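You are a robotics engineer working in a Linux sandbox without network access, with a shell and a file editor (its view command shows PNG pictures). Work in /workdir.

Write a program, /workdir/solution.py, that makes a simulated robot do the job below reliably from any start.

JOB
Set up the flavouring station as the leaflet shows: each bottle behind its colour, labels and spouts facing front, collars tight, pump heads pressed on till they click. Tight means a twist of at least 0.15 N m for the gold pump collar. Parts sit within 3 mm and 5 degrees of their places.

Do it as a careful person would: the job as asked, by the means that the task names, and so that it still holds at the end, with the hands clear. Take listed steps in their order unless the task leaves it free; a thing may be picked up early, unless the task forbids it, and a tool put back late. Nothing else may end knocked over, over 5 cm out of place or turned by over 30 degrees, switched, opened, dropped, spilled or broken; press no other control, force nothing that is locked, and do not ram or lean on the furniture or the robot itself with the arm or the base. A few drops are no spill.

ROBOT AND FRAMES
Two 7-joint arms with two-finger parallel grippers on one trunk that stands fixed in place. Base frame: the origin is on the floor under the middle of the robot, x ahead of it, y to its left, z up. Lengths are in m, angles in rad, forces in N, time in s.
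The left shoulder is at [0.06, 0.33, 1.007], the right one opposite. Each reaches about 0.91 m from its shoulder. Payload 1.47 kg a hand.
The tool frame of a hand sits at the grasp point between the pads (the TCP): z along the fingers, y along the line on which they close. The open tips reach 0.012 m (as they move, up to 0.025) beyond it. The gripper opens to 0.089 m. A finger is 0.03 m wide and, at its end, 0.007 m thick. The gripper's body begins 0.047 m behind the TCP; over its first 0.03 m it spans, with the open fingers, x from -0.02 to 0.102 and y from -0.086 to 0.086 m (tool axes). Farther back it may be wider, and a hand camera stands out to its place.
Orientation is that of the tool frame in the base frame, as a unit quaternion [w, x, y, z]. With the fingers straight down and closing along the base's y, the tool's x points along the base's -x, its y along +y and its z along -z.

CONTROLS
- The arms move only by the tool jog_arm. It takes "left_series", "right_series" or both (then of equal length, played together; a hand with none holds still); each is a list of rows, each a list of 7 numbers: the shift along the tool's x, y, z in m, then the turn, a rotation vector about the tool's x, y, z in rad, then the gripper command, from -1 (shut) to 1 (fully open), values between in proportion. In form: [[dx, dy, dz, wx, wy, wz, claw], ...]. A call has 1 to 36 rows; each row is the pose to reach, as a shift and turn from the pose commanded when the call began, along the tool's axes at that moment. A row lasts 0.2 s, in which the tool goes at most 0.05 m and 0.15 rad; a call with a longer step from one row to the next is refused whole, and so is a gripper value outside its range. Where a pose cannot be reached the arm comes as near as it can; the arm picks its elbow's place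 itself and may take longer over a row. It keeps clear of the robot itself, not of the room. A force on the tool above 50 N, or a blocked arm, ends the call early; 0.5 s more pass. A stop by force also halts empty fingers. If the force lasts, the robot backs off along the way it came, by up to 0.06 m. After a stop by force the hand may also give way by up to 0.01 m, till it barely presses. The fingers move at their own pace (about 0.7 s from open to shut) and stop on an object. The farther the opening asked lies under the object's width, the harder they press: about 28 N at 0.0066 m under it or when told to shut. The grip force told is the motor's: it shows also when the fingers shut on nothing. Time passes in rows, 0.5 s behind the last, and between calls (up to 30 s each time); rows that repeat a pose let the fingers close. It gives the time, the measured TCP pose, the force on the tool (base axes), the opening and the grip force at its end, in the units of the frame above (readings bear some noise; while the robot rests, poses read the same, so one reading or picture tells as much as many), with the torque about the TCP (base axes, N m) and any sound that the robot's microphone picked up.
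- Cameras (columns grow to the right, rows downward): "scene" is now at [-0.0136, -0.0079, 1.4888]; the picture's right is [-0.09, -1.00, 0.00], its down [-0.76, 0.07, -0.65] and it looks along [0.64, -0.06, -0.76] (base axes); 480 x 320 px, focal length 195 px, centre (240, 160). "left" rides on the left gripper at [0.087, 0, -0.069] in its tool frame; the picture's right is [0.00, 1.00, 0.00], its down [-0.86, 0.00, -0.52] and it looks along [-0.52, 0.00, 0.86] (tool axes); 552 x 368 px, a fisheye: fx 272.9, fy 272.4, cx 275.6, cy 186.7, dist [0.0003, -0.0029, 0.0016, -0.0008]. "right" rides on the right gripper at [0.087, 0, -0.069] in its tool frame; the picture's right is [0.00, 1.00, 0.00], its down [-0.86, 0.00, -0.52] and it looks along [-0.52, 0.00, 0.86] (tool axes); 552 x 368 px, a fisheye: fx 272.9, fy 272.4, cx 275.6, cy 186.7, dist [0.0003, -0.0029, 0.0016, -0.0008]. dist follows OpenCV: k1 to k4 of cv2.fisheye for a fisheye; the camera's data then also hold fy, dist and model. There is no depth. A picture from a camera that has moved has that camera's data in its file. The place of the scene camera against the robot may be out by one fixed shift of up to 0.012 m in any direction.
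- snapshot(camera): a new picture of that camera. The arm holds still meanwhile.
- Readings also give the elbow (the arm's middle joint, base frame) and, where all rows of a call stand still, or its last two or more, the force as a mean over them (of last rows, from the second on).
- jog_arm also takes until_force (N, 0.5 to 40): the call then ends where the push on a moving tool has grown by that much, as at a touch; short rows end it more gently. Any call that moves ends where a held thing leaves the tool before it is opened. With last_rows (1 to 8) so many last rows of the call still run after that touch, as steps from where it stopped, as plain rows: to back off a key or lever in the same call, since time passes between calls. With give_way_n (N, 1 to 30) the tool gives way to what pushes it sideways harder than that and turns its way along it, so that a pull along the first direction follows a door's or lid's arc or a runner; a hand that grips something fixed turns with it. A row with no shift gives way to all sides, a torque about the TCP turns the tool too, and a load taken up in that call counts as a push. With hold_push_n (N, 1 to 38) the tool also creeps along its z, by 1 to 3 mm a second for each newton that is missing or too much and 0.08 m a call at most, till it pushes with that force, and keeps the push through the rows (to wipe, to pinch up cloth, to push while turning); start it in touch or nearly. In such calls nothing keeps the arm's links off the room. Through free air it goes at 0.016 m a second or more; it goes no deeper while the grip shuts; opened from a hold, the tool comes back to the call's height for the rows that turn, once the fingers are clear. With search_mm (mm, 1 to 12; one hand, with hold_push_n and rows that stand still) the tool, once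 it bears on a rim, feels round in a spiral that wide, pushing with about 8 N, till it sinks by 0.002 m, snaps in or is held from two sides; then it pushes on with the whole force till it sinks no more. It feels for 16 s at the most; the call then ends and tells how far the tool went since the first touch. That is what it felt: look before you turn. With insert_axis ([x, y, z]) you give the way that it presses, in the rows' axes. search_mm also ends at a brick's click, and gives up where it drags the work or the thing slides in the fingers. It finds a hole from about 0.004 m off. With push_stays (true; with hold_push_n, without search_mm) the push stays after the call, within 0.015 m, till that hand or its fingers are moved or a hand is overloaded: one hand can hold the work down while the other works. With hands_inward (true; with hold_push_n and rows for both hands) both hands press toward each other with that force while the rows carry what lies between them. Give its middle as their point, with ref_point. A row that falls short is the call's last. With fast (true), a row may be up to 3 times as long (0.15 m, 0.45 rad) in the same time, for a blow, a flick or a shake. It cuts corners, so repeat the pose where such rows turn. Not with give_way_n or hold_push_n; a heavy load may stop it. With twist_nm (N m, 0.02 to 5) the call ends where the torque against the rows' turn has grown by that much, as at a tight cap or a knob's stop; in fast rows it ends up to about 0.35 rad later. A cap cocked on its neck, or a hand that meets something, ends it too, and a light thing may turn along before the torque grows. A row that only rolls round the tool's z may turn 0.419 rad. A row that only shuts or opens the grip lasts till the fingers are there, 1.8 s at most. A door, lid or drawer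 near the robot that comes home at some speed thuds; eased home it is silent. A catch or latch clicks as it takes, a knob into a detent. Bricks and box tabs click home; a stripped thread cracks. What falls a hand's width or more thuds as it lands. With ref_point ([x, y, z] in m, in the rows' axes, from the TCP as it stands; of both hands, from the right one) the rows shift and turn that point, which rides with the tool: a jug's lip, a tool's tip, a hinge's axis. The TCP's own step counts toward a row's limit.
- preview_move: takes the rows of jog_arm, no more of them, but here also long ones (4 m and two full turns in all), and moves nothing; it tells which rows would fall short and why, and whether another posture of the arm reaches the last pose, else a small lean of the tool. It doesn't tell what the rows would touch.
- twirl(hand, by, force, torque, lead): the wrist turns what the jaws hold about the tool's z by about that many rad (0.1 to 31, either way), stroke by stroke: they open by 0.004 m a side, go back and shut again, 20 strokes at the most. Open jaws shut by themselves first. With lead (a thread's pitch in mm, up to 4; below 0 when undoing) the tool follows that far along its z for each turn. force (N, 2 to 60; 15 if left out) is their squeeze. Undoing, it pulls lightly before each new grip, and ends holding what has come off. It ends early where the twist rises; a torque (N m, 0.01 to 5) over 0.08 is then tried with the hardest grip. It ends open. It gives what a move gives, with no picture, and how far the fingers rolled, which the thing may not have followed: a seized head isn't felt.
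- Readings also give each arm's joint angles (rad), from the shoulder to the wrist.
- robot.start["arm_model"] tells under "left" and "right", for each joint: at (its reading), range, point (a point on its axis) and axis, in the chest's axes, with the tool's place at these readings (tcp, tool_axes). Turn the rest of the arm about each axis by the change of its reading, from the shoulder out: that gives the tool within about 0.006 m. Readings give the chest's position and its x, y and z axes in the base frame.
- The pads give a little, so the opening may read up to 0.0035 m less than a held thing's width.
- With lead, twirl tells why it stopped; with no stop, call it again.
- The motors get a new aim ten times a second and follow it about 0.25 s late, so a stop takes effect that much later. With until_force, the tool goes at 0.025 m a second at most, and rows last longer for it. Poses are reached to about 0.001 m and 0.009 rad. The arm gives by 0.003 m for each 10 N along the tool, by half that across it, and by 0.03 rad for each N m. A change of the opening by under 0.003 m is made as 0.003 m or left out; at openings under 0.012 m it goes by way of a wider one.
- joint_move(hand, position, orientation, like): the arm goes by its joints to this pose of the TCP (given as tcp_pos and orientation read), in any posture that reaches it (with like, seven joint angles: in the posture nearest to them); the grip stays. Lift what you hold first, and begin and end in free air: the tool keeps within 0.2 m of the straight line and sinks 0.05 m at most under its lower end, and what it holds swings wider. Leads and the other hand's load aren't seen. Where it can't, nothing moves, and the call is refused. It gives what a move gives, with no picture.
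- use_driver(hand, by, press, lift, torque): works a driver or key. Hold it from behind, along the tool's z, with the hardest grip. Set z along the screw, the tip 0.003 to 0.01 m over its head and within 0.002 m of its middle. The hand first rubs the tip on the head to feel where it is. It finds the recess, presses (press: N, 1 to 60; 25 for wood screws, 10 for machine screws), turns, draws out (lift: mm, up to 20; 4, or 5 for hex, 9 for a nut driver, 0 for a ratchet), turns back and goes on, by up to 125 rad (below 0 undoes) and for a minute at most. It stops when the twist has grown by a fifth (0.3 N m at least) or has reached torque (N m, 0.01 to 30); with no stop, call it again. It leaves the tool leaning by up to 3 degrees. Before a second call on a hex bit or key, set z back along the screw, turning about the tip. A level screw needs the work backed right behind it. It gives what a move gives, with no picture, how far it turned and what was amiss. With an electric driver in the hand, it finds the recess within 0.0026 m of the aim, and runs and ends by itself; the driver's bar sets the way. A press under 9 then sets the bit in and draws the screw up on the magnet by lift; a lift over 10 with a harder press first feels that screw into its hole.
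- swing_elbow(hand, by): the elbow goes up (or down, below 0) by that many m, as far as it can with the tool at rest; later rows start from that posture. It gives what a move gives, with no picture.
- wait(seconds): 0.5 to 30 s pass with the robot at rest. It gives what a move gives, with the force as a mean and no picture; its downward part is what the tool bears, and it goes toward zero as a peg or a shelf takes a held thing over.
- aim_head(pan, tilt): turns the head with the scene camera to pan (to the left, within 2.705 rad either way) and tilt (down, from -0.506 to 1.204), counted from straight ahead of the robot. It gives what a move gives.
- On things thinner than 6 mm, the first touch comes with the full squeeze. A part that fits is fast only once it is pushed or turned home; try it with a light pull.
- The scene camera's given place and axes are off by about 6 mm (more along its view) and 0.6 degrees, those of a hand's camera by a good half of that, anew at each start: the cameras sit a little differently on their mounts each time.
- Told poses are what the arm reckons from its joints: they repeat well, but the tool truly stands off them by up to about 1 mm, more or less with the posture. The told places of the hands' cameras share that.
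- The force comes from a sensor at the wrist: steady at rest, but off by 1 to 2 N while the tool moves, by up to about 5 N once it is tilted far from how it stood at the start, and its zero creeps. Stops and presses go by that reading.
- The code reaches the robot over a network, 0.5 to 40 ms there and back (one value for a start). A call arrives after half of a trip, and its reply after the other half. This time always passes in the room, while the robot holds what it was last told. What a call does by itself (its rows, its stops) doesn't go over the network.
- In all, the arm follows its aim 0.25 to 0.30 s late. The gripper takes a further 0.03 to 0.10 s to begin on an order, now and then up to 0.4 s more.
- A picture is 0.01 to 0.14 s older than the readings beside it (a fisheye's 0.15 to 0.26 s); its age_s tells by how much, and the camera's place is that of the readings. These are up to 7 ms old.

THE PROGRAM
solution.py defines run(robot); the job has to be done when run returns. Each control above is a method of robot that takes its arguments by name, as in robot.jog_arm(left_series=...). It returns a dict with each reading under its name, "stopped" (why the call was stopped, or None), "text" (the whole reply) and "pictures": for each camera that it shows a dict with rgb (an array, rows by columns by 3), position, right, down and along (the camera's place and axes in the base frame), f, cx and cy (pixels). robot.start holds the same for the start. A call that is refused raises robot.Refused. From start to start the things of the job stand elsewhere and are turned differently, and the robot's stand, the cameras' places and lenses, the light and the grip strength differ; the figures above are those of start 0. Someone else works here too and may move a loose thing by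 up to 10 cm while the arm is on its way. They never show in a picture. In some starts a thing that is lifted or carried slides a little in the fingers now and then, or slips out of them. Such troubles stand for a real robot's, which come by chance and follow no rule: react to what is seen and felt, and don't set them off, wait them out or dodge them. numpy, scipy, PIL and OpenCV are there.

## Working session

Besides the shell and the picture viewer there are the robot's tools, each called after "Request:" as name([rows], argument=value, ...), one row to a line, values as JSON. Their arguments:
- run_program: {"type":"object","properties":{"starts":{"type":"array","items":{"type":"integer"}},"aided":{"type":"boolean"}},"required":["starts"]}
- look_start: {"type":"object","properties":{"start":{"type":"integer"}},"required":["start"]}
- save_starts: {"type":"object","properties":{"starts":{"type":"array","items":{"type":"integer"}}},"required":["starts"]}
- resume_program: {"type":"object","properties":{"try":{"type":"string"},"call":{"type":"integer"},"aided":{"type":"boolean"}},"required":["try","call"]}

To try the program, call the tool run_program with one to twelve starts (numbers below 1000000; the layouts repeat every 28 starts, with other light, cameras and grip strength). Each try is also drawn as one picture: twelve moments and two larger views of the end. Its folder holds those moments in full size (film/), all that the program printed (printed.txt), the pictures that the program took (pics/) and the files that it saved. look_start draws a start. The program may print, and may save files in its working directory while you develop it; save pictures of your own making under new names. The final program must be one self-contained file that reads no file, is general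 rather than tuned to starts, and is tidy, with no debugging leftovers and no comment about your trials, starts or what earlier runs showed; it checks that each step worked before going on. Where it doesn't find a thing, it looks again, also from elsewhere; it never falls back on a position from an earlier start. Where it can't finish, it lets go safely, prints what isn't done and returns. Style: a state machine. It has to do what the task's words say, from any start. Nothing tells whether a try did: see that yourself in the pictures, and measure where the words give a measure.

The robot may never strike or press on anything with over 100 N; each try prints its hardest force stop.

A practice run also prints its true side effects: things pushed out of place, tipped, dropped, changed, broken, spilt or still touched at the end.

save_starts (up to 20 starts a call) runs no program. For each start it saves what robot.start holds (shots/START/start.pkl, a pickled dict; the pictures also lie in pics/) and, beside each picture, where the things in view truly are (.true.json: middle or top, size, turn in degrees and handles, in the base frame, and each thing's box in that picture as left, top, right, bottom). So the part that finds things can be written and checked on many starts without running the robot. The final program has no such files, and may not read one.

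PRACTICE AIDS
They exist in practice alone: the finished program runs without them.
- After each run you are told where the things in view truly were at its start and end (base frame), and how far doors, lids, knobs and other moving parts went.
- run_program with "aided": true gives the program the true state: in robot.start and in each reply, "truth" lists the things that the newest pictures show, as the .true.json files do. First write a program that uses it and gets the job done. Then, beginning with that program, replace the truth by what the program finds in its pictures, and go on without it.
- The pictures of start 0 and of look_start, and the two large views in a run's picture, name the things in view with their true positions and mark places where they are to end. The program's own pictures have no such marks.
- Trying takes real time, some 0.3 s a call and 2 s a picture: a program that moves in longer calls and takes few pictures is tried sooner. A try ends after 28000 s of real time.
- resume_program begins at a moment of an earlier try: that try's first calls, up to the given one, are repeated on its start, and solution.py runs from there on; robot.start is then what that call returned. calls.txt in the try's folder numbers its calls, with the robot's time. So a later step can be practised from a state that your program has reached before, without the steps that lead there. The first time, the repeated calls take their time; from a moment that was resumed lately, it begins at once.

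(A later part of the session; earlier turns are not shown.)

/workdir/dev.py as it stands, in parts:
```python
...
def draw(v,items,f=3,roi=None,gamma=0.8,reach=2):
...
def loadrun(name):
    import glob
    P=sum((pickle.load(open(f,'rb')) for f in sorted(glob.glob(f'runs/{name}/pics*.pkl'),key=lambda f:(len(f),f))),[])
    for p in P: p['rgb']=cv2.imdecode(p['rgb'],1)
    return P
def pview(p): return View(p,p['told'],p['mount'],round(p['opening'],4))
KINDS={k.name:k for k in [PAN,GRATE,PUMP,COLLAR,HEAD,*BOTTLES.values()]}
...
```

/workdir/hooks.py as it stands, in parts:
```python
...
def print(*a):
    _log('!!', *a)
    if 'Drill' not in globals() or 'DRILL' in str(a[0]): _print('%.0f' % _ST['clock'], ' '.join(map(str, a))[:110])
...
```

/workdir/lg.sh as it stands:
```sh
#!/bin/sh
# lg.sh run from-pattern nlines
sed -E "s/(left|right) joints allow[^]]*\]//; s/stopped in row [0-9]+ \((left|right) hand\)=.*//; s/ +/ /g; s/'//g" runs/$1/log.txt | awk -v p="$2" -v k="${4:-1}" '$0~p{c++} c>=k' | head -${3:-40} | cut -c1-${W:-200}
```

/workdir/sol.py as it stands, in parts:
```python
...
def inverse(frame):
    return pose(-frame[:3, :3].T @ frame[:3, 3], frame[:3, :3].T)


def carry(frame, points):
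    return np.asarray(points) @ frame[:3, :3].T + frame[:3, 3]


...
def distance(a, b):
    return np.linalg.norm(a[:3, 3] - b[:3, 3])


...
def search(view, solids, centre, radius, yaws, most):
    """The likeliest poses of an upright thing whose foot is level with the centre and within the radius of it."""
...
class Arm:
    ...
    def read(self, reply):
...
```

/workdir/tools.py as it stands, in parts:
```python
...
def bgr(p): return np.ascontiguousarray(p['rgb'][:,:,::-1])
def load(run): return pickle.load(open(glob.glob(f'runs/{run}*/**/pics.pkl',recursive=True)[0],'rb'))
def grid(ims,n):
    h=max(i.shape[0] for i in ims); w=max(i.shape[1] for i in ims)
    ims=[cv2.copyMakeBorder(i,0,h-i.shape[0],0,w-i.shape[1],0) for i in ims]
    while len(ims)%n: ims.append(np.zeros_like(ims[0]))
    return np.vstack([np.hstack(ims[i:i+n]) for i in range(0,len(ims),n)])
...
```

```bash
cd /workdir && python3 - <<'E'
import json,glob
f=glob.glob('shots/0/pics/*scene*.true.json') or glob.glob('shots/0/**/*.true.json',recursive=True)
d=json.load(open(f[0])); print(str(d)[:1100])
E
W=150 ./lg.sh 017_start63 "CLOSE_IN..blue" 75 | grep -vE "n=2 |n=5 \[" | cut -c1-125
```

```text
{'time_s': 0.0, 'things': [{'name': 'oak syrup stand', 'centre': [0.64, -0.095, 0.773], 'size': [0.276, 0.144, 0.046], 'yaw': -90.0, 'tilt': 0, 'foot_top_z': [0.75, 0.796], 'box': [217, 138, 275, 168]}, {'name': 'square caramel bottle', 'centre': [0.617, 0.324, 0.816], 'size': [0.048, 0.048, 0.124], 'yaw': -90.0, 'tilt': 0, 'foot_top_z': [0.754, 0.878], 'box': [148, 144, 165, 167]}, {'name': 'square mint bottle', 'centre': [0.617, 0.248, 0.816], 'size': [0.048, 0.048, 0.124], 'yaw': -90.0, 'tilt': 0, 'foot_top_z': [0.754, 0.878], 'box': [164, 143, 180, 167]}, {'name': 'square cherry bottle', 'centre': [0.617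, 0.172, 0.816], 'size': [0.048, 0.048, 0.124], 'yaw': -90.0, 'tilt': 0, 'foot_top_z': [0.754, 0.878], 'box': [181, 142, 196, 166]}, {'name': 'square blueberry bottle', 'centre': [0.617, 0.096, 0.816], 'size': [0.048, 0.048, 0.124], 'yaw': -90.0, 'tilt': 0, 'foot_top_z': [0.754, 0.878], 'box': [198, 142, 211, 165]}, {'name': 'dip tube pump', 'centre': [0.625, -0.295, 0.829], 'size': [0.026, 0.026, 0.15], 'yaw': -90.0, 'tilt': 0, 'foot_top_z': [0.754, 0.904], 'box': [285, 136, 291,
CLOSE_IN (blue bottle, blue)
 #283 387.0 join l n=0 [635.8 200. 914.4] F [ 0. -0.1 0.2] T 0.03 0.01 0.03 op 57.5 J [ 0.7 0.2 -0.5 2.3 -0.5 -0. 0.7] 
 #284 388.6 join l n=0 [697.3 196.2 917.1] F [0.2 0.1 0.2] T 0.00 0.05 0.02 op 57.5 J [ 0.7 0.4 -0.5 2.1 -0. -0.1 0.3] 
 #285 pic 38
 seen [-0.5 -0.4 0.1] dyaw -0.1 tilt 0.0/0
GRASP (blue bottle, blue)
 #286 389.8 jog_ l n=3 [697. 195.9 913. ] F [ 0.1 -0.1 0.1] T 0.01 0.03 0.04 op 57.5 J [ 0.7 0.4 -0.5 2.1 -0. -0.1 0.3] 
 #287 393.4 jog_ l n=15 {until_force: 6} [696.5 196.1 857.2] F [ 0. -0.2 0.3] T 0.03 0.03 0.04 op 57.5 J [ 0.6 0.5 -0.4 2.1 -
 #289 396.9 jog_ l n=6 [696.9 196.1 882. ] F [-0.1 0. -1.8] T 0.00 -0.02 0.03 op 47.9 J [ 0.7 0.5 -0.5 2.1 -0. -0.2 0.3] 
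 #290 pic 39
 lifted [-1.2 -0.3 -0. ] dyaw 0.1 tilt 0.2/0
BRING (blue bottle, blue)
 #291 397.8 join l n=0 [696.4 195.8 927.1] F [ 0. -0.4 -1.3] T 0.04 0.05 0.06 op 47.9 J [ 0.7 0.4 -0.5 2.1 -0. -0.1 0.3] 
 #292 399.3 join l n=0 [696.6 51.3 927.2] F [ 0.2 -0.3 -1.7] T 0.03 0.03 0.05 op 47.9 J [ 1. 0.6 -0.7 1.9 -0.2 0.1 0.8] 
 #293 401.4 join l n=0 [697.7 -91.7 927.8] F [ 0.2 -0.1 -1.6] T 0.01 0.03 0.04 op 47.9 J [ 1. 0.8 -0.5 1.4 -0.3 0.4 1. ] 
 #294 402.3 join l n=0 [707.8 -93. 928. ] F [ 0.2 -0.3 -1.4] T 0.03 0.05 0.05 op 47.9 J [ 1. 0.8 -0.5 1.4 -0.3 0.4 1. ] 
 #295 403.9 join l n=0 [707.3 -93.8 924. ] F [ 0.3 0. -1.5] T 0.00 0.06 0.02 op 47.9 J [ 1. 0.8 -0.5 1.4 -0.3 0.4 1. ] 
 #296 pic 40
 share 0.96
 carried [-0.9 0.1 -0. ] dyaw -0.0 tilt 0.1/0
 stand [-0.5 0.1 0.3] dyaw 0.1 tilt 0.0/0
 target [0. 0. 0.] 
INSERT (blue bottle, blue)
 #297 406.2 jog_ l n=8 [768.6 -94. 923.5] F [ 0.3 -0.1 -1.5] T 0.01 0.06 0.03 op 47.9 J [ 0.8 1. -0.4 1. -0.2 0.6 0.9] 
 #298 409.2 jog_ l n=13 {until_force: 3.5} [768.9 -93.7 895. ] F [ 0.3 -0.4 -1.9] T 0.03 0.04 0.04 op 47.9 J [ 0.8 1.1 -0.4 1
 #302 413.9 jog_ l n=5 {until_force: 3.5} [770.1 -94. 898. ] F [ 0.1 0. -1.7] T 0.00 0.02 0.02 op 47.9 J [ 0.8 1.1 -0.4 1. -0
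 #306 419.1 jog_ l n=6 {until_force: 3.5} [767.4 -93.9 896.2] F [ 0.3 -0.2 -1.5] T -0.01 0.00 0.04 op 47.9 J [ 0.8 1. -0.4 1.
 #310 424.1 jog_ l n=5 {until_force: 3.5} [768.4 -93.1 896.3] F [ 0.6 -2.1 -0.9] T -0.12 -0.07 0.03 op 47.9 J [ 0.8 1. -0.4 1
 #314 429.2 jog_ l n=6 {until_force: 3.5} [768.6 -95.1 894. ] F [ 0.3 0. -2.2] T 0.00 0.00 0.04 op 47.9 J [ 0.8 1.1 -0.4 1. -
 #318 433.8 jog_ l n=5 {until_force: 3.5} [771.2 -91.5 899.1] F [ 0.1 -0.4 -0.1] T 0.03 0.00 0.02 op 47.9 J [ 0.8 1.1 -0.4 1.
 #321 438.1 jog_ l n=6 {until_force: 3.5} [766.5 -95.5 896.6] F [0.1 1.4 0.4] T 0.14 0.08 0.03 op 47.9 J [ 0.8 1.1 -0.4 1. -0
 #325 443.1 jog_ l n=6 {until_force: 3.5} [771.7 -97.9 898.9] F [ 0.5 -0.3 0.4] T 0.05 0.03 0.05 op 47.9 J [ 0.8 1.1 -0.4 1. 
 #328 447.2 jog_ l n=6 {until_force: 3.5} [765.7 -91.6 897.7] F [ 0.9 -1.1 0.2] T -0.06 0.00 0.04 op 47.9 J [ 0.8 1. -0.4 1. 
!! insert: the blue bottle catches 33 mm above its place
RECOVER (blue bottle, blue)
 #329 448.4 jog_ l n=3 [765.6 -91.2 898.5] F [ 0.4 -1.8 -0.3] T -0.14 -0.01 -0.02 op 47.9 J [ 0.8 1. -0.4 1. -0.3 0.5 0.9] 
 #330 449.8 jog_ l n=4 [766. -90.9 914.1] F [ 0. 0.2 -1.4] T -0.01 0.04 -0.01 op 47.9 J [ 0.8 1. -0.4 1. -0.2 0.5 0.9] 
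 #331 450.7 join l n=0 [765.2 -92.5 990.4] F [ 0.2 -1.1 -1.7] T 0.10 0.05 0.13 op 47.9 J [ 0.8 0.9 -0.3 0.9 -0.3 0.7 0.8] 
 #332 452.0 join l n=0 [696.7 -91.1 993.4] F [-0.1 0.2 -1.6] T -0.01 0.01 0.00 op 47.9 J [ 1. 0.7 -0.4 1.4 -0.4 0.5 1. ] 
 #333 453.1 join l n=0 [696.6 -19.5 994.2] F [ 0.1 -0.3 -1.1] T 0.04 0.07 0.04 op 47.9 J [ 1. 0.5 -0.5 1.6 -0.5 0.4 1. ] 
 #334 454.9 join l n=0 [697.3 52. 993.1] F [ 0. -0.1 -1.5] T 0.01 0.03 0.04 op 47.9 J [ 0.9 0.4 -0.5 1.8 -0.5 0.3 0.9] 
 #335 456.0 join l n=0 [697.2 194.5 992.7] F [ 0. -0.5 -1.4] T 0.04 0.03 0.05 op 47.9 J [ 0.6 0.2 -0.4 2. -0.4 0.1 0.5] 
 #336 457.9 join l n=0 [696.7 194.5 945.9] F [ 0.2 -0.2 -1.5] T 0.01 0.06 0.05 op 47.9 J [ 0.7 0.3 -0.5 2.1 -0.2 -0. 0.4] 
 #337 458.9 join l n=0 [697.4 196. 897.9] F [ 0.1 -0.2 -1.4] T 0.02 0.06 0.04 op 47.9 J [ 0.7 0.4 -0.5 2.1 0.1 -0.1 0.2] 
 #338 464.5 jog_ l n=25 {until_force: 3.5} [697.3 195.8 856.8] F [-0.2 -0.4 0.3] T 0.04 -0.03 0.05 op 47.9 J [ 0.6 0.5 -0.4 2
CHECK_STAND (blue bottle, blue)
 #341 468.2 join l n=0 [697.5 195.8 946.2] F [0.1 0. 0.2] T -0.01 0.02 0.03 op 57.5 J [ 0.7 0.3 -0.5 2.1 -0.1 -0. 0.3] 
 #342 469.3 join l n=0 [675.6 115.7 953.7] F [ 0.1 -0.5 1.1] T 0.05 0.10 0.05 op 57.5 J [ 0.6 0.3 -0.3 2.1 -0.1 0. 0.2] 
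 #343 470.4 join l n=0 [654.2 38.3 959.4] F [-0.4 -0.1 0.1] T 0.01 -0.04 0.04 op 57.5 J [ 0.5 0.3 -0. 2. 0. 0.1 -0. ] 
```

```bash
cd /workdir && for s in 12 32 43 56 57 59 61 63 66 69 72 82; do echo "== $s"; awk '/^[A-Z]/{on=($0~/bottle/)} on&&/^  (lifted|carried|stand|placed)/' runs/017_start$s/log.txt | grep -E "carried|stand" | sed -E 's/ +/ /g; s/tilt 0.0\///; s/carried/c/; s/stand/s/; s/dyaw/y/' | tr '\n' ';' | cut -c1-330; echo; done
```

```text
== 12
 c [ 0.7 -0.3 -0.3] y -0.0 tilt 0.1/0; s [ 0.2 -0.1 -0.3] y -0.2 0; c [-0.6 0.3 0.2] y -0.1 tilt 0.2/0; s [-0.7 0.3 -0.3] y -0.1 0; c [-0. 0.3 -0.5] y -0.1 0; s [-0.2 -0.3 -0.3] y -0.1 0; c [-1.3 0.6 -0.7] y -0.1 tilt 0.1/0; s [-0.1 0.6 -0.3] y -0.1 0;

== 32
 c [-0.2 0.9 0.8] y 0.1 tilt 0.1/0; s [-1. 0.6 0.3] y 0.1 0; c [-0.1 0.3 0.6] y 0.1 tilt 0.1/0; s [-0.8 1. 0.3] y 0.1 0; c [1.2 0.4 0.8] y 0.1 tilt 0.1/0; s [-2.1 0.7 0.3] y 0.1 0; c [-0.4 1. 0.8] y 0.0 0; s [-1.1 0.5 0.3] y 0.1 0;

== 43
 c [0.3 1.3 0.5] y 0.1 tilt 0.3/0; s [-0.9 1. 0.3] y -0.1 0; c [-0.4 0.9 0.7] y -0.1 0; s [-0.4 0.9 0.3] y 0.1 0; c [-0.1 0.8 0.2] y 0.2 tilt 0.1/0; s [-0.2 1. 0.3] y 0.0 0; c [ 0.5 -1.2 0.3] y -0.9 tilt 0.2/0; s [-0.3 -0.6 0.3] y 0.0 0;

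== 56
 c [2.4 0. 0.4] y -0.0 tilt 0.3/0; s [-1.7 0.5 0.4] y 0.1 0; c [-0. 0.5 0.4] y 0.2 tilt 0.1/0; s [-1.5 -1. 0.4] y 0.2 0; c [-0.2 -0.4 0.6] y 0.2 tilt 0.1/0; s [-0.5 -0.1 0.4] y 0.1 0; c [ 0.1 -0.5 0.5] y 0.1 tilt 0.1/0; s [-1. -0.3 0.4] y 0.1 0;

== 57
 c [0.7 0.8 3.7] y -0.1 tilt 0.1/2; s [ 0.6 -0.4 -0.5] y 0.0 0; s [ 0.6 -0.4 -0.5] y 0.0 0; c [-4.2 -0.5 1.7] y 0.1 11; s [-0.6 0.5 -0.5] y 0.0 0; s [-0.6 0.5 -0.5] y 0.0 0; s [-0.6 0.5 -0.5] y 0.0 0; s [-0.6 0.5 -0.5] y 0.0 0; s [-0.6 0.5 -0.5] y 0.0 0; s [-0.6 0.5 -0.5] y 0.0 0; s [-0.6 0.5 -0.5] y 0.0 0; s [-0.6 0.5 -0.5] y 0

== 59
 c [ 0.4 -0.1 0.6] y -0.0 tilt 0.2/1; s [-0.7 -0.6 0.6] y -0.1 0; c [ 0.8 -0.2 0.2] y -0.2 tilt 0.1/0; s [-0.7 -0.2 0.6] y 0.1 0; c [-1.1 -0.8 3.2] y 0.1 tilt 0.1/2; s [-1.9 -1. 0.6] y -0.0 0; c [-1.8 -0.6 0.6] y -0.1 tilt 0.1/0; s [-1. -0.1 0.6] y -0.1 0;

== 61
 c [ 0.2 -0.3 0. ] y 0.2 tilt 0.1/0; s [-0.4 -0.2 0.5] y -0.1 0; c [1.1 0.1 0.7] y -0.1 tilt 0.1/0; s [-0.5 -0.4 0.5] y -0.1 0; c [0.4 0.3 1.7] y -0.1 tilt 0.1/0; s [-1.4 0.1 0.5] y 0.0 0; c [ 0.5 -0.4 0.6] y -1.0 tilt 0.1/0; s [0.2 0.3 0.5] y -0.2 0;

== 63
 c [-0.9 0.1 -0. ] y 0.0 0; s [-0.2 -0.9 0.3] y -0.1 0; c [-0.6 0.3 -0.3] y 0.1 tilt 0.1/0; s [-1.3 0.5 0.3] y -0.0 0; c [-0.4 -0.1 0.3] y -0.1 tilt 0.2/0; s [-1.3 0.7 0.3] y 0.1 0; c [-0.9 0.1 -0. ] y -0.0 tilt 0.1/0; s [-0.5 0.1 0.3] y 0.1 0; s [-0.5 0.1 0.3] y 0.1 0; c [-0.8 -0.1 -0.4] y 0.0 tilt 0.3/0; s [-0.4 0.3 0.3] y -0.

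== 66
 c [ 0.7 -0.6 0.2] y 0.1 tilt 0.1/0; s [-0. -1.8 0.9] y 0.1 0; c [-0. -0.6 0.6] y 0.4 tilt 0.1/0; s [-0.3 -1.2 0.9] y 0.3 0; c [ 0.7 -0.2 1. ] y 0.4 tilt 0.1/0; s [-2.2 0.1 0.9] y 0.1 0; c [-0.7 -0.8 0.8] y 0.1 tilt 0.2/0; s [-0.7 -1.1 0.9] y 0.4 0;

== 69
 c [ 0.7 -0.3 -0.2] y 0.4 tilt 0.1/0; s [-0.7 -1.6 0.2] y 0.1 0; c [-0.2 -0.4 1. ] y 0.2 tilt 0.1/0; s [-2. -0.6 0.2] y 0.1 0; c [-0.9 -1.2 -0.4] y 0.3 tilt 0.2/0; s [-0.9 -1.4 0.2] y 0.2 0; c [-1.8 -1.1 -0.3] y 0.3 tilt 0.2/0; s [-0.5 -0.7 0.2] y 0.2 0;

== 72
 c [-1.2 -1.2 1.5] y 0.1 0; s [-0.9 -0.4 0.9] y 0.2 0; c [-2.9 -0.6 1. ] y -0.6 tilt 0.1/0; s [-1.4 -0.1 0.9] y 0.2 0; c [-2.2 -0.5 1.2] y 0.0 tilt 0.1/0; s [-2.1 -0.3 0.9] y 0.3 0; c [-1.5 0.6 15.3] y 0.3 tilt 0.3/0; s [-1.2 -0.8 0.9] y 0.1 0;

== 82
 c [ 0.7 -0. 0.1] y -0.1 tilt 0.1/0; s [-0.6 -0.7 0.2] y -0.0 0; c [-0.2 0.6 -0.3] y -0.2 tilt 0.2/0; s [-0. 0.4 0.2] y 0.1 0; c [0. 0.2 0.1] y 0.1 tilt 0.1/0; s [-0.5 0.3 0.2] y -0.1 0; c [-0.4 0.1 0.6] y -0.2 tilt 0.1/0; s [0.4 0.2 0.2] y -0.2 0;
```

```bash
cd /workdir && W=230 ./lg.sh 020_start104 "LOCATE..blue" 75 | grep -vE "join|n=1 " | sed -E 's/ T -?[0-9.]+ -?[0-9.]+ -?[0-9.]+//; s/J \[[^]]*\]//' | cut -c1-250
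```

```text
LOCATE (blue bottle, blue)
 #390 574.0 jog_ l n=2 [534.2 198.1 911.7] F [ 1.2 -1. 1.3] op 57.5  
 #392 pic 35
 share 0.85
 part blue bottle - left tilt 35 yaw 0
CLOSE_IN (blue bottle, blue)
 #395 pic 36
 share 0.56
!! close_in: the blue bottle has been moved
RECOVER (blue bottle, blue)
 #396 578.4 jog_ l n=2 [660.8 195. 917.3] F [ 1. -1.1 1.1] op 57.5  
 #397 580.0 jog_ l n=5 [660.8 195.5 967.8] F [ 1.2 -1. 0.9] op 57.5  
CHECK_STAND (blue bottle, blue)
 #399 583.0 jog_ l n=2 [613.9 37.8 960.1] F [ 1.6 -0.9 0.5] op 88.5  
 #401 pic 37
 share 0.98
 stand -
 #404 588.9 jog_ l n=2 [495.7 209.5 984.2] F [ 1.4 -0.9 0.8] op 88.5  
 #406 pic 38
 known [(blue b, [666.0, 196.0])]
CHOOSE (blue bottle, blue)
LOCATE (blue bottle, blue)
 #409 595.7 jog_ l n=2 [534.7 197.2 910.8] F [ 1.4 -1.2 1. ] op 57.5  
 #411 pic 39
 share 0.84
 part blue bottle - left tilt 35 yaw 0
CLOSE_IN (blue bottle, blue)
 #414 pic 40
 share 0.57
 seen -
GRASP (blue bottle, blue)
 #415 600.1 jog_ l n=3 [660.5 195.5 912.4] F [ 1.3 -1.1 1.1] op 57.5  
 #416 603.5 jog_ l n=14 {until_force: 6} [660.8 196.2 856.7] F [ 1.3 -1.1 1.1] op 57.5  
 #417 605.3 jog_ l n=2 [660.8 195.4 856.6] F [ 1.2 -1.2 1.2] op 48.0  
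 #418 607.3 jog_ l n=6 [661.7 195.1 886.6] F [ 0.5 -0.4 3.6] op 28.0  stopped in row 6 (left hand): the held thing left the tool; the commanded pose is now the measured one 
!! grasp: the left hand was stopped: stopped in row 6 (left hand): the held thing left the tool; the commanded pose is now the measured one
RECOVER (blue bottle, blue)
 #419 608.5 jog_ l n=3 [661.7 195. 886.6] F [ 1.4 -0.7 3.4] op 28.0  
 #420 609.7 jog_ l n=3 [661.3 194.8 900.1] F [ 1.3 -1.2 -0.7] op 28.0  
!! recover: the left hand was stopped: stopped (left hand): the held thing left the tool; the commanded pose is now the measured one
RECOVER (blue bottle, blue)
 #424 614.2 jog_ l n=3 [590.2 75.8 909.6] F [ 1.4 -1.1 1.3] op 0.0  
 #425 615.6 jog_ l n=2 [590.2 75.9 909.4] F [ 1.5 -1.2 1.2] op 57.3  
 #426 617.2 jog_ l n=5 [590. 75.7 959.2] F [ 1.2 -1.3 0.9] op 57.3  
CHECK_STAND (blue bottle, blue)
 #431 623.3 jog_ l n=2 [613.7 37.2 959.5] F [ 1.4 -1. 0.5] op 88.7  
 #433 pic 41
 share 0.97
 stand -
SEEK (blue bottle, blue)
```

```bash
cd /workdir && cat > a3.py <<'E'
from dev import *
import sys
run=sys.argv[1]; P=loadrun(run)
idx=[k for k,p in enumerate(P) if p['tag']=='look_twice']
print([(k,(carry(inverse(P[k]['stand']),P[k]['note'])*1e3).round().astype(int).tolist()) for k in idx[::2]][:14])
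sel=list(map(int,sys.argv[2:]))
if sel: cv2.imwrite('v/a.png',grid([bgr(P[i]) for i in sel],3))
E
OMP_NUM_THREADS=1 python3 a3.py 020_start104; OMP_NUM_THREADS=1 python3 a3.py 020_start107
```

```text
[(19, [-140, 1, 0]), (21, [-140, 1, 12]), (23, [34, -89, 12]), (25, [-110, 0, 0]), (27, [40, -138, 12]), (29, [-100, 300, 0]), (42, [-95, 71, 0]), (44, [-53, -64, 71]), (47, [-40, -124, 0]), (49, [20, -97, 71]), (51, [41, -40, 71]), (53, [-123, 66, 70]), (55, [-45, -4, 55]), (57, [-38, 66, 39])]
[(14, [-139, 1, 0]), (16, [-139, 1, 12]), (31, [-139, 0, 0]), (33, [-49, -3, 71]), (36, [-41, 78, 0]), (38, [22, -99, 71]), (40, [40, -30, 71]), (42, [-46, 80, 55]), (44, [-46, -21, 55]), (46, [-70, 10, 117]), (49, [-17, 5, 0]), (51, [58, -94, 71]), (53, [43, -37, 71]), (55, [-37, -23, 39])]
```

```bash
cd /workdir && cat > a4.py <<'E'
from dev import *
A=loadrun('020_start104'); B=loadrun('020_start107')
cv2.imwrite('v/a.png',grid([bgr(p) for p in (A[42],A[43],A[44],A[53],A[54],B[30],B[31],B[32],B[33])],3))
E
OMP_NUM_THREADS=1 python3 a4.py; W=200 ./lg.sh 020_start107 "catches" 22 | grep -vE "n=1 " | sed -E 's/ T -?[0-9.]+ -?[0-9.]+ -?[0-9.]+//; s/J \[[^]]*\]//' | cut -c1-120
```

```text
!! insert: the blue bottle catches 39 mm above its place
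RECOVER (blue bottle, blue)
 #347 472.3 jog_ l n=3 [723.6 8. 904.3] F [ 0.7 -0.1 0.8] op 48.1  
 #348 473.4 jog_ l n=3 [723.5 8.4 919.2] F [ 0.3 0.2 -1. ] op 48.1  
 #349 474.2 join l n=0 [723.6 8.2 927.1] F [ 0.2 0.2 -1.3] op 48.1  
 #350 476.5 join l n=0 [636.9 55.9 927.6] F [ 0.2 0.3 -1.4] op 48.1  
 #351 477.7 join l n=0 [549. 104.5 927.8] F [ 0.1 0.1 -1. ] op 48.1  
 #352 478.5 join l n=0 [549. 104.2 904.2] F [ 0.4 -0.1 -1.4] op 48.1  
 #353 484.3 jog_ l n=29 {until_force: 3.5} [548.8 104.5 858. ] F [-0.1 0.5 0.8] op 48.1  stopped in row 
 #354 485.2 jog_ l n=2 [548.9 104.4 858. ] F [0.1 0.3 0.6] op 48.1  
 laid lean 0 heading 0 foot 5.0
 #355 486.4 jog_ l n=2 [548.8 104.4 858. ] F [0.1 0.1 0.5] op 57.7  
 #356 487.9 jog_ l n=5 [548. 104.4 908.3] F [0. 0.2 0.3] op 57.7  
CHECK_STAND (blue bottle, blue)
 #357 489.6 join l n=0 [548.6 104.1 945.6] F [ 0.2 -0.2 0.3] op 57.7  
 #358 490.7 join l n=0 [584.4 116.5 951.9] F [0.1 0.2 0.7] op 57.7  
 #359 491.9 join l n=0 [621.1 128.8 958.5] F [0.1 0.4 0.8] op 57.7  
 #360 493.1 jog_ l n=2 [621.4 127.7 958.4] F [0.1 0.5 0.8] op 88.4  
 #362 pic 30
 share 0.92
 stand -
```

View /workdir/v/a.png

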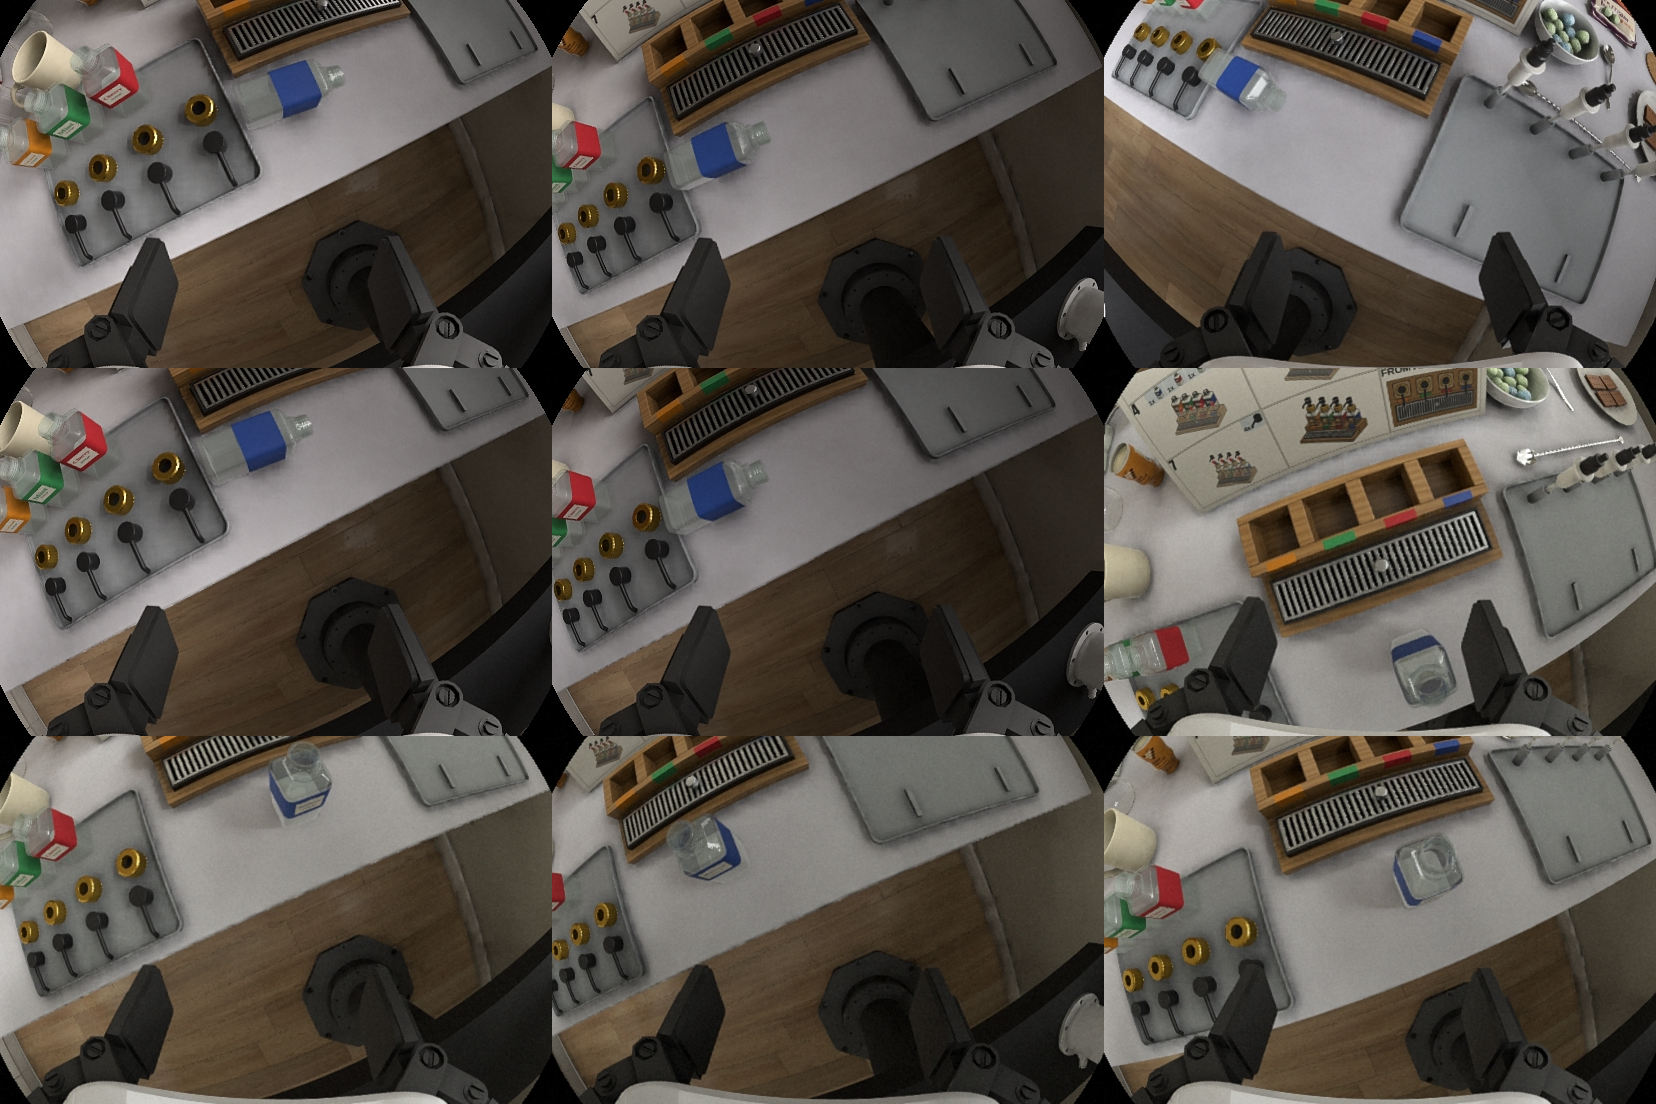

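```bash
cd /workdir && cat > a5.py <<'E'
import re,sys,numpy as np
np.set_printoptions(precision=1,suppress=True,linewidth=200)
# compact digest of dips
for run in sys.argv[1:]:
    L=open('runs/%s/log.txt'%run).read().split('\n'); on=False; prev=None; line=''
    for l in L:
        if re.match('[A-Z]',l):
            on=l.startswith('TUCK')
            if on: print(run[-3:],l[:14])
            continue
        if not on: continue
        m=re.search(r'n=(\d+) (\{.*\})? *\[([^\]]*)\] F \[([^\]]*)\] T (\S+) (\S+) (\S+)',l)
        if m:
            n=int(m[1]); p=np.array(m[3].split(),float); F=np.array(m[4].split(),float); T=np.array(m.groups()[4:7],float)
            if m[2]:
                if prev is None: p0,F0,T0=last; prev=1
                line+=' | feel%s z%.1f'%('!' if 'stopped' in l else '',p[2]-p0[2]); k=0
            elif prev and n==4: k+=1; lastn=(p-p0,F-F0,T-T0)
            if prev and (m[2] or n!=4) and 'lastn' in dir() and lastn: line=line[:line.rfind(' | feel')] +' nudge->%s F%s T%s'%(lastn[0][:2],lastn[1],(lastn[2]*100).round().astype(int))+line[line.rfind(' | feel'):] if m[2] else line+' nudge->%s F%s T%s'%(lastn[0][:2],lastn[1],(lastn[2]*100).round().astype(int)); lastn=None
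            if prev and n==3 and not m[2] and abs(F[2]-F0[2])>.6: line+=' Fz%.1f'%(F[2]-F0[2])
            last=(p,F,T)
        elif l.startswith('  dip'):
            if 'lastn' in dir() and lastn: line+=' nudge->%s F%s T%s'%(lastn[0][:2],lastn[1],(lastn[2]*100).round().astype(int)); lastn=None
            print('  ',re.sub(' +',' ',line),l); line=''; prev=None
E
python3 a5.py 020_start100 020_start101 020_start102 020_start103 020_start104 020_start107 020_start108 020_start111 | cut -c1-230
cat > a6.py <<'E'
from dev import *
for s in (107,103,104):
    P=loadrun('020_start%d'%s); last=None; o=[]
    for k,p in enumerate(P):
        if p['stand'] is not None and (last is None or distance(p['stand'],last)>.0012): last=p['stand']; o.append((k,p['tag'],(last[:2,3]*1e3).round(1).tolist()))
    print(s,o)
E
OMP_NUM_THREADS=1 python3 a6.py
```

```text
100 TUCK ('drip pa
    | feel z-17.9 nudge->[-0.1 5.8] F[ 0.1 -1.9 0.4] T[-1 -2 -2] | feel z-22.5 nudge->[-2.6 4.2] F[2.6 0.1 0.4] T[-2 -9 -7] | feel z-22.2 | feel! z-25.1   dip True height 0.6
100 TUCK ('grate',
    | feel z-17.0 nudge->[1. 7.1] F[ 0.1 -2. -0.3] T[-13 2 1] | feel z-21.8 nudge->[-3.6 5.5] F[ 1.5 -2.1 0.4] T[ -6 -1 -15] | feel z-23.4 Fz3.2   dip False height 9.8
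    | feel z-18.3 nudge->[ 1. 10.] F[ 0.1 -2.5 0.6] T[-4 1 2] | feel z-21.8 nudge->[-6.9 8.7] F[ 3. -1.9 -0.3] T[-10 -5 -10] | feel z-24.9 Fz0.8 | feel! z-34.1   dip True height -0.6
101 TUCK ('drip pa
    | feel z-17.3 nudge->[-0.9 5.2] F[-0.2 -2.3 0.6] T[-1 -4 -3] | feel z-23.1 nudge->[-3.8 3.5] F[ 2.2 -1.1 0. ] T[ 1 -8 -3] | feel z-22.1 | feel! z-24.9   dip True height 0.6
101 TUCK ('grate',
    | feel z-16.3 nudge->[ 0.3 12.9] F[ 0.2 -0.3 0.7] T[11 4 2]   dip False height 17.4
    | feel z-17.7 nudge->[-0.2 19.9] F[0.1 0. 0. ] T[1 1 0]   dip False height 17.7
101 TUCK ('grate',
    | feel z-17.8 nudge->[ 1.1 -9.2] F[0. 2.7 0.7] T[ 0 3 -5] | feel z-22.1 nudge->[-3.2 -7.9] F[2.3 1.2 0.8] T[ 2 -2 -10] | feel z-25.2 | feel z-35.7   dip True height -2.1
102 TUCK ('drip pa
    | feel z-17.6 nudge->[0. 5.5] F[-0.7 -2.9 -0.4] T[-10 0 0] | feel z-22.0 nudge->[-2.9 3.9] F[2.5 0.1 1.1] T[ 5 -8 -6] | feel z-21.8 | feel z-25.6   dip True height -0.0
102 TUCK ('grate',
    | feel z-16.7 nudge->[0.9 4.6] F[ 0. -2.6 0.6] T[-2 1 5] | feel z-21.6 Fz-0.7 Fz-0.6 nudge->[-4.1 3.2] F[ 1.1 -2.5 -0.5] T[-11 -6 3] | feel z-24.4 | feel! z-24.4   dip False height 9.0
    | feel z-17.1 nudge->[-0.3 9.5] F[-0.1 -2.6 0.8] T[-1 1 4] | feel z-21.9 nudge->[-7.4 8.1] F[ 1.7 -2.2 0.4] T[ 1 -6 8] | feel z-24.6 | feel! z-29.7   dip False height 3.6
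102 TUCK ('grate',
    | feel z-18.3 nudge->[-0.8 -8.6] F[ 0.8 2.4 -0.2] T[8 0 2] | feel z-22.1 nudge->[-3.5 -7. ] F[ 1.6 -0.4 0.5] T[ 5 -3 -9] | feel z-25.6 | feel z-35.3   dip True height -1.6
103 TUCK ('drip pa
    | feel z-17.7 Fz1.2 Fz1.1 nudge->[-0.1 6.3] F[ 0.4 -1.9 0.7] T[6 4 2] | feel z-20.5 Fz3.7   dip False height 10.1
    | feel z-16.7 Fz1.4 Fz1.4 nudge->[-0.6 9.8] F[-1. -2.9 0.8] T[11 -3 -2] | feel z-19.8 Fz3.2   dip False height 10.2
103 TUCK ('drip pa
    | feel z-17.2 nudge->[-1. 5.3] F[ 0.1 -2.6 0.3] T[ 5 -1 0] | feel z-21.8 nudge->[-3.8 3.3] F[ 2. -0.1 -0.2] T[ 5 -8 1] | feel z-22.4 | feel! z-24.8   dip True height 0.7
103 TUCK ('grate',
    | feel z-17.4 nudge->[0.7 5.9] F[-0.3 -2.3 0.9] T[-5 -2 1] | feel z-21.7 nudge->[-2.9 4.2] F[2.5 0. 1.3] T[ 6 -6 1] | feel z-24.9 | feel! z-34.2   dip True height -1.3
104 TUCK ('drip pa
    | feel z-17.6 nudge->[0.2 6. ] F[ 0.5 -1.6 0. ] T[0 4 1] | feel z-22.8 nudge->[-2.6 3.6] F[ 2.3 -0.1 -0.1] T[ 0 -1 4] | feel z-22.3 | feel! z-25.5   dip True height 0.4
104 TUCK ('grate',
    | feel z-18.0 nudge->[0.3 6.7] F[ 0.3 -2.2 0. ] T[-11 8 5] | feel z-22.5 nudge->[-4.6 5.1] F[2.6 0.3 1.4] T[-9 -3 10] | feel z-25.0 Fz0.6 | feel! z-28.9   dip False height 4.6
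    | feel z-17.5 nudge->[ 0. 19.7] F[0.1 0.2 0.9] T[-5 8 -1]   dip False height 17.4
104 TUCK ('grate',
    | feel z-16.8 nudge->[ 0.1 -10.8] F[ 0.1 -0.1 0.4] T[-4 3 0]   dip False height 17.6
    | feel z-18.0 nudge->[ 0.7 -12.1] F[0. 1.7 0.1] T[14 4 -1] | feel z-22.0 nudge->[ -5. -10.4] F[ 1.7 -0.5 0.5] T[ 6 0 -9] | feel z-24.6 | feel z-35.7   dip True height -1.8
107 TUCK ('drip pa
    | feel z-16.5 Fz1.0 Fz0.9 nudge->[-0.7 5.2] F[-0.9 -2.4 1.1] T[3 0 0] | feel z-21.3 Fz2.9   dip False height 9.0
    | feel z-16.6 nudge->[-0.2 8.4] F[-0.1 -2.6 0.5] T[-1 8 -2] | feel z-21.0 Fz1.0 nudge->[-2.1 7. ] F[ 1.5 -0.2 3.4] T[9 3 3] | feel z-20.7 Fz4.2   dip False height 4.3
107 TUCK ('drip pa
    | feel z-17.9 nudge->[ 0.8 -5.3] F[0. 2.5 0.6] T[3 2 2] | feel z-21.9 nudge->[-2.4 -4.2] F[1.3 0.1 0.6] T[ 0 -8 3] | feel z-22.1 | feel! z-25.4   dip True height -0.0
107 TUCK ('grate',
    | feel z-17.1 nudge->[0.3 6.8] F[ 0.3 -2.8 0.4] T[0 2 4] | feel z-21.5 nudge->[-3.5 4.7] F[1.7 0. 0.1] T[-1 -1 14] | feel z-23.2 | feel z-34.0   dip True height -1.0
108 TUCK ('drip pa
    | feel z-17.3 nudge->[0.1 6. ] F[-0.1 -2.6 0.3] T[0 0 1] | feel z-22.2 nudge->[-3.4 4.4] F[ 1.4 -0.3 0.1] T[ 2 -4 1] | feel z-21.9 Fz-0.6 | feel! z-24.5   dip True height 1.1
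108 TUCK ('grate',
    | feel z-17.9 nudge->[0.1 3.5] F[-0.1 -2.3 0.3] T[-6 -2 1] | feel z-22.7 nudge->[-5.1 1.8] F[ 1.3 -2.4 0. ] T[-8 -1 -3] | feel z-26.3 | feel! z-30.5   dip False height 3.4
    | feel z-17.1 nudge->[-0.4 7.9] F[ 0.4 -1.8 0.5] T[0 2 0] | feel z-21.4 nudge->[-9.4 6.4] F[ 2.4 -0.1 0.6] T[ 0 -10 5] | feel z-25.1 | feel! z-31.0   dip True height 2.4
111 TUCK ('drip pa
    | feel z-17.3 nudge->[-0.2 6.3] F[ 0.1 -1.8 0.5] T[ 2 -1 -3] | feel z-21.8 nudge->[-3. 3.8] F[ 2.4 -0.3 0.8] T[ 7 -8 1] | feel z-22.0 Fz0.8 | feel! z-25.6   dip True height -0.2
111 TUCK ('grate',
    | feel z-17.8 nudge->[0.5 5.4] F[-0.5 -2.8 0.7] T[ 1 -6 5] | feel z-22.5 nudge->[-2.9 3.8] F[ 1.2 -2.1 -0.2] T[-12 -4 1] | feel z-23.3 Fz4.1   dip False height 10.3
    | feel z-18.6 Fz0.6 nudge->[1.8 9.8] F[-0.4 -3.9 1.3] T[-3 2 9] | feel z-22.1 Fz0.7 Fz0.7 nudge->[-5.5 8.2] F[ 1.7 -2.5 0.3] T[-14 -5 4] | feel z-25.0 Fz1.7 | feel! z-29.4   dip False height 4.6
111 TUCK ('grate',
    | feel z-18.2 nudge->[-0.2 -8. ] F[0.2 2.7 0.3] T[ 3 1 -4] | feel z-21.9 nudge->[-2.1 -6.5] F[1.4 0.6 0.1] T[ 2 -1 -12] | feel z-25.5 | feel z-36.0   dip True height -2.1
107 [(1, 'calibrate', [694.7, 107.8]), (7, 'survey', [690.4, 104.7]), (58, 'look_twice', [688.1, 92.6])]
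103 [(1, 'calibrate', [740.5, -43.4]), (34, 'verify', [738.8, -42.2])]
104 [(1, 'calibrate', [690.9, 7.5]), (7, 'survey', [689.7, 4.9])]
```

```bash
cd /workdir && python3 - <<'E'
import re,glob,collections
S=collections.defaultdict(list)
for d in sorted(glob.glob('runs/020_*')):
    st=None
    for l in open(d+'/log.txt'):
        m=re.match(r"([A-Z_]+) \('([a-z ]*)'",l)
        if m: st=(m[1],m[2].split()[-1])
        m=re.match(r'  share (\S+)',l)
        if m and st: S[st].append(float(m[1]))
for k,v in sorted(S.items()): v=sorted(v); print(k,len(v),v[:9],'med',v[len(v)//2])
E
grep -h -B3 -A14 "has been moved" runs/020_start100/log.txt runs/020_start105/log.txt runs/020_start103/log.txt | grep -E "share|moved|known" | head -20; grep -A3 "known" runs/020_start100/log.txt | grep known | cut -c1-200
```

```text
('BRING', 'bottle') 36 [0.65, 0.67, 0.67, 0.7, 0.71, 0.72, 0.72, 0.73, 0.73] med 0.79
('BRING', 'collar') 64 [0.85, 0.85, 0.88, 0.89, 0.89, 0.89, 0.9, 0.9, 0.9] med 0.95
('BRING', 'grate') 32 [0.65, 0.65, 0.67, 0.76, 0.79, 0.8, 0.84, 0.86, 0.86] med 0.91
('BRING', 'head') 64 [0.67, 0.68, 0.79, 0.81, 0.82, 0.83, 0.84, 0.86, 0.88] med 0.95
('BRING', 'pan') 14 [0.86, 0.86, 0.87, 0.87, 0.88, 0.89, 0.9, 0.9, 0.91] med 0.9
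('BRING', 'pump') 32 [0.75, 0.78, 0.79, 0.79, 0.8, 0.8, 0.8, 0.8, 0.81] med 0.89
('CHECK_STAND', 'bottle') 23 [0.47, 0.88, 0.9, 0.91, 0.91, 0.92, 0.93, 0.94, 0.94] med 0.95
('CHECK_STAND', 'grate') 4 [0.87, 0.92, 0.97, 0.97] med 0.97
('CHECK_STAND', 'pan') 3 [0.9, 0.96, 0.96] med 0.96
('CLOSE_IN', 'bottle') 30 [0.0, 0.0, 0.56, 0.57, 0.59, 0.62, 0.75, 0.76, 0.76] med 0.81
('CLOSE_IN', 'collar') 64 [0.49, 0.53, 0.65, 0.65, 0.66, 0.7, 0.72, 0.72, 0.75] med 0.88
('CLOSE_IN', 'grate') 16 [0.67, 0.68, 0.71, 0.75, 0.76, 0.77, 0.77, 0.78, 0.79] med 0.79
('CLOSE_IN', 'head') 32 [0.77, 0.79, 0.79, 0.8, 0.8, 0.82, 0.82, 0.82, 0.82] med 0.85
('CLOSE_IN', 'pan') 15 [0.01, 0.75, 0.79, 0.89, 0.89, 0.93, 0.94, 0.94, 0.97] med 0.94
('CLOSE_IN', 'pump') 32 [0.62, 0.62, 0.68, 0.73, 0.75, 0.76, 0.78, 0.79, 0.8] med 0.84
('LOCATE', 'bottle') 41 [0.65, 0.67, 0.67, 0.69, 0.73, 0.76, 0.77, 0.77, 0.78] med 0.84
('LOCATE', 'collar') 64 [0.65, 0.67, 0.73, 0.76, 0.79, 0.79, 0.79, 0.8, 0.8] med 0.95
('LOCATE', 'grate') 96 [0.69, 0.69, 0.69, 0.7, 0.72, 0.73, 0.73, 0.74, 0.74] med 0.86
('LOCATE', 'head') 32 [0.81, 0.82, 0.83, 0.83, 0.84, 0.86, 0.86, 0.87, 0.87] med 0.91
('LOCATE', 'pan') 15 [0.8, 0.85, 0.87, 0.87, 0.87, 0.9, 0.92, 0.92, 0.93] med 0.92
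('LOCATE', 'pump') 32 [0.74, 0.75, 0.75, 0.75, 0.76, 0.78, 0.79, 0.84, 0.88] med 0.91
('VERIFY', 'bottle') 33 [0.64, 0.69, 0.7, 0.7, 0.71, 0.71, 0.71, 0.76, 0.77] med 0.83
('VERIFY', 'grate') 12 [0.92, 0.94, 0.95, 0.96, 0.96, 0.98, 0.98, 0.98, 0.99] med 0.98
('VERIFY', 'pan') 12 [0.82, 0.84, 0.85, 0.87, 0.87, 0.9, 0.92, 0.95, 0.97] med 0.92
('VERIFY', 'pump') 32 [0.65, 0.74, 0.78, 0.86, 0.87, 0.87, 0.87, 0.87, 0.89] med 0.91
  share 0.59
!! close_in: the green bottle has been moved
  share 0.94
  share 0.00
!! close_in: the green bottle has been moved
  share 0.94
  share 0.00
!! close_in: the green bottle has been moved
  share 0.95
  share 0.01
!! close_in: the drip pan has been moved
  share 0.96
  known [('pump', [715.0, -406.0]), ('pump', [720.0, -476.0]), ('pump', [706.0, -266.0]), ('pump', [711.0, -336.0])]
  known [('blue b', [699.0, 167.0]), ('red bo', [698.0, 242.0]), ('green ', [696.0, 318.0]), ('orange', [693.0, 394.0])]
  known [('drip p', [643.0, -374.0])]
  known [('grate', [538.0, -470.0])]
  known [('green ', [696.0, 319.0])]
  known [('collar', [627.0, 241.0]), ('collar', [625.0, 317.0]), ('collar', [623.0, 393.0]), ('collar', [629.0, 165.0])]
  known [('head', [581.0, 240.0]), ('head', [579.0, 316.0]), ('head', [577.0, 392.0]), ('head', [583.0, 164.0])]
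```

```bash
cd /workdir && grep -h "known" runs/020_start105/log.txt runs/020_start103/log.txt | grep -E "green|drip" | cut -c1-200; cat > a7.py <<'E'
from dev import *
P=loadrun('020_start105'); idx=[k for k,p in enumerate(P) if p['tag']=='close_in' and 'green' in p['part'][0]]
Q=loadrun('020_start103'); j=[k for k,p in enumerate(Q) if p['tag']=='close_in'][0]
ims=[]
for p in [P[i] for i in idx]+[Q[j]]:
    v=pview(p); kind=KINDS[p['part'][0]]; ims.append(draw(v,[(kind.solids,inverse(v.camera)@p['part'][1],[])],f=1))
cv2.imwrite('v/a.png',grid(ims,2))
E
OMP_NUM_THREADS=1 python3 a7.py
```

```text
  known [('blue b', [716.0, 146.0]), ('red bo', [716.0, 222.0]), ('green ', [716.0, 298.0]), ('orange', [715.0, 374.0])]
  known [('drip p', [640.0, -370.0])]
  known [('green ', [716.0, 298.0])]
  known [('green ', [716.0, 298.0])]
  known [('blue b', [692.0, 179.0]), ('red bo', [692.0, 254.0]), ('green ', [691.0, 330.0]), ('orange', [691.0, 405.0])]
  known [('drip p', [636.0, -369.0])]
  known [('drip p', [665.0, -379.0])]
```

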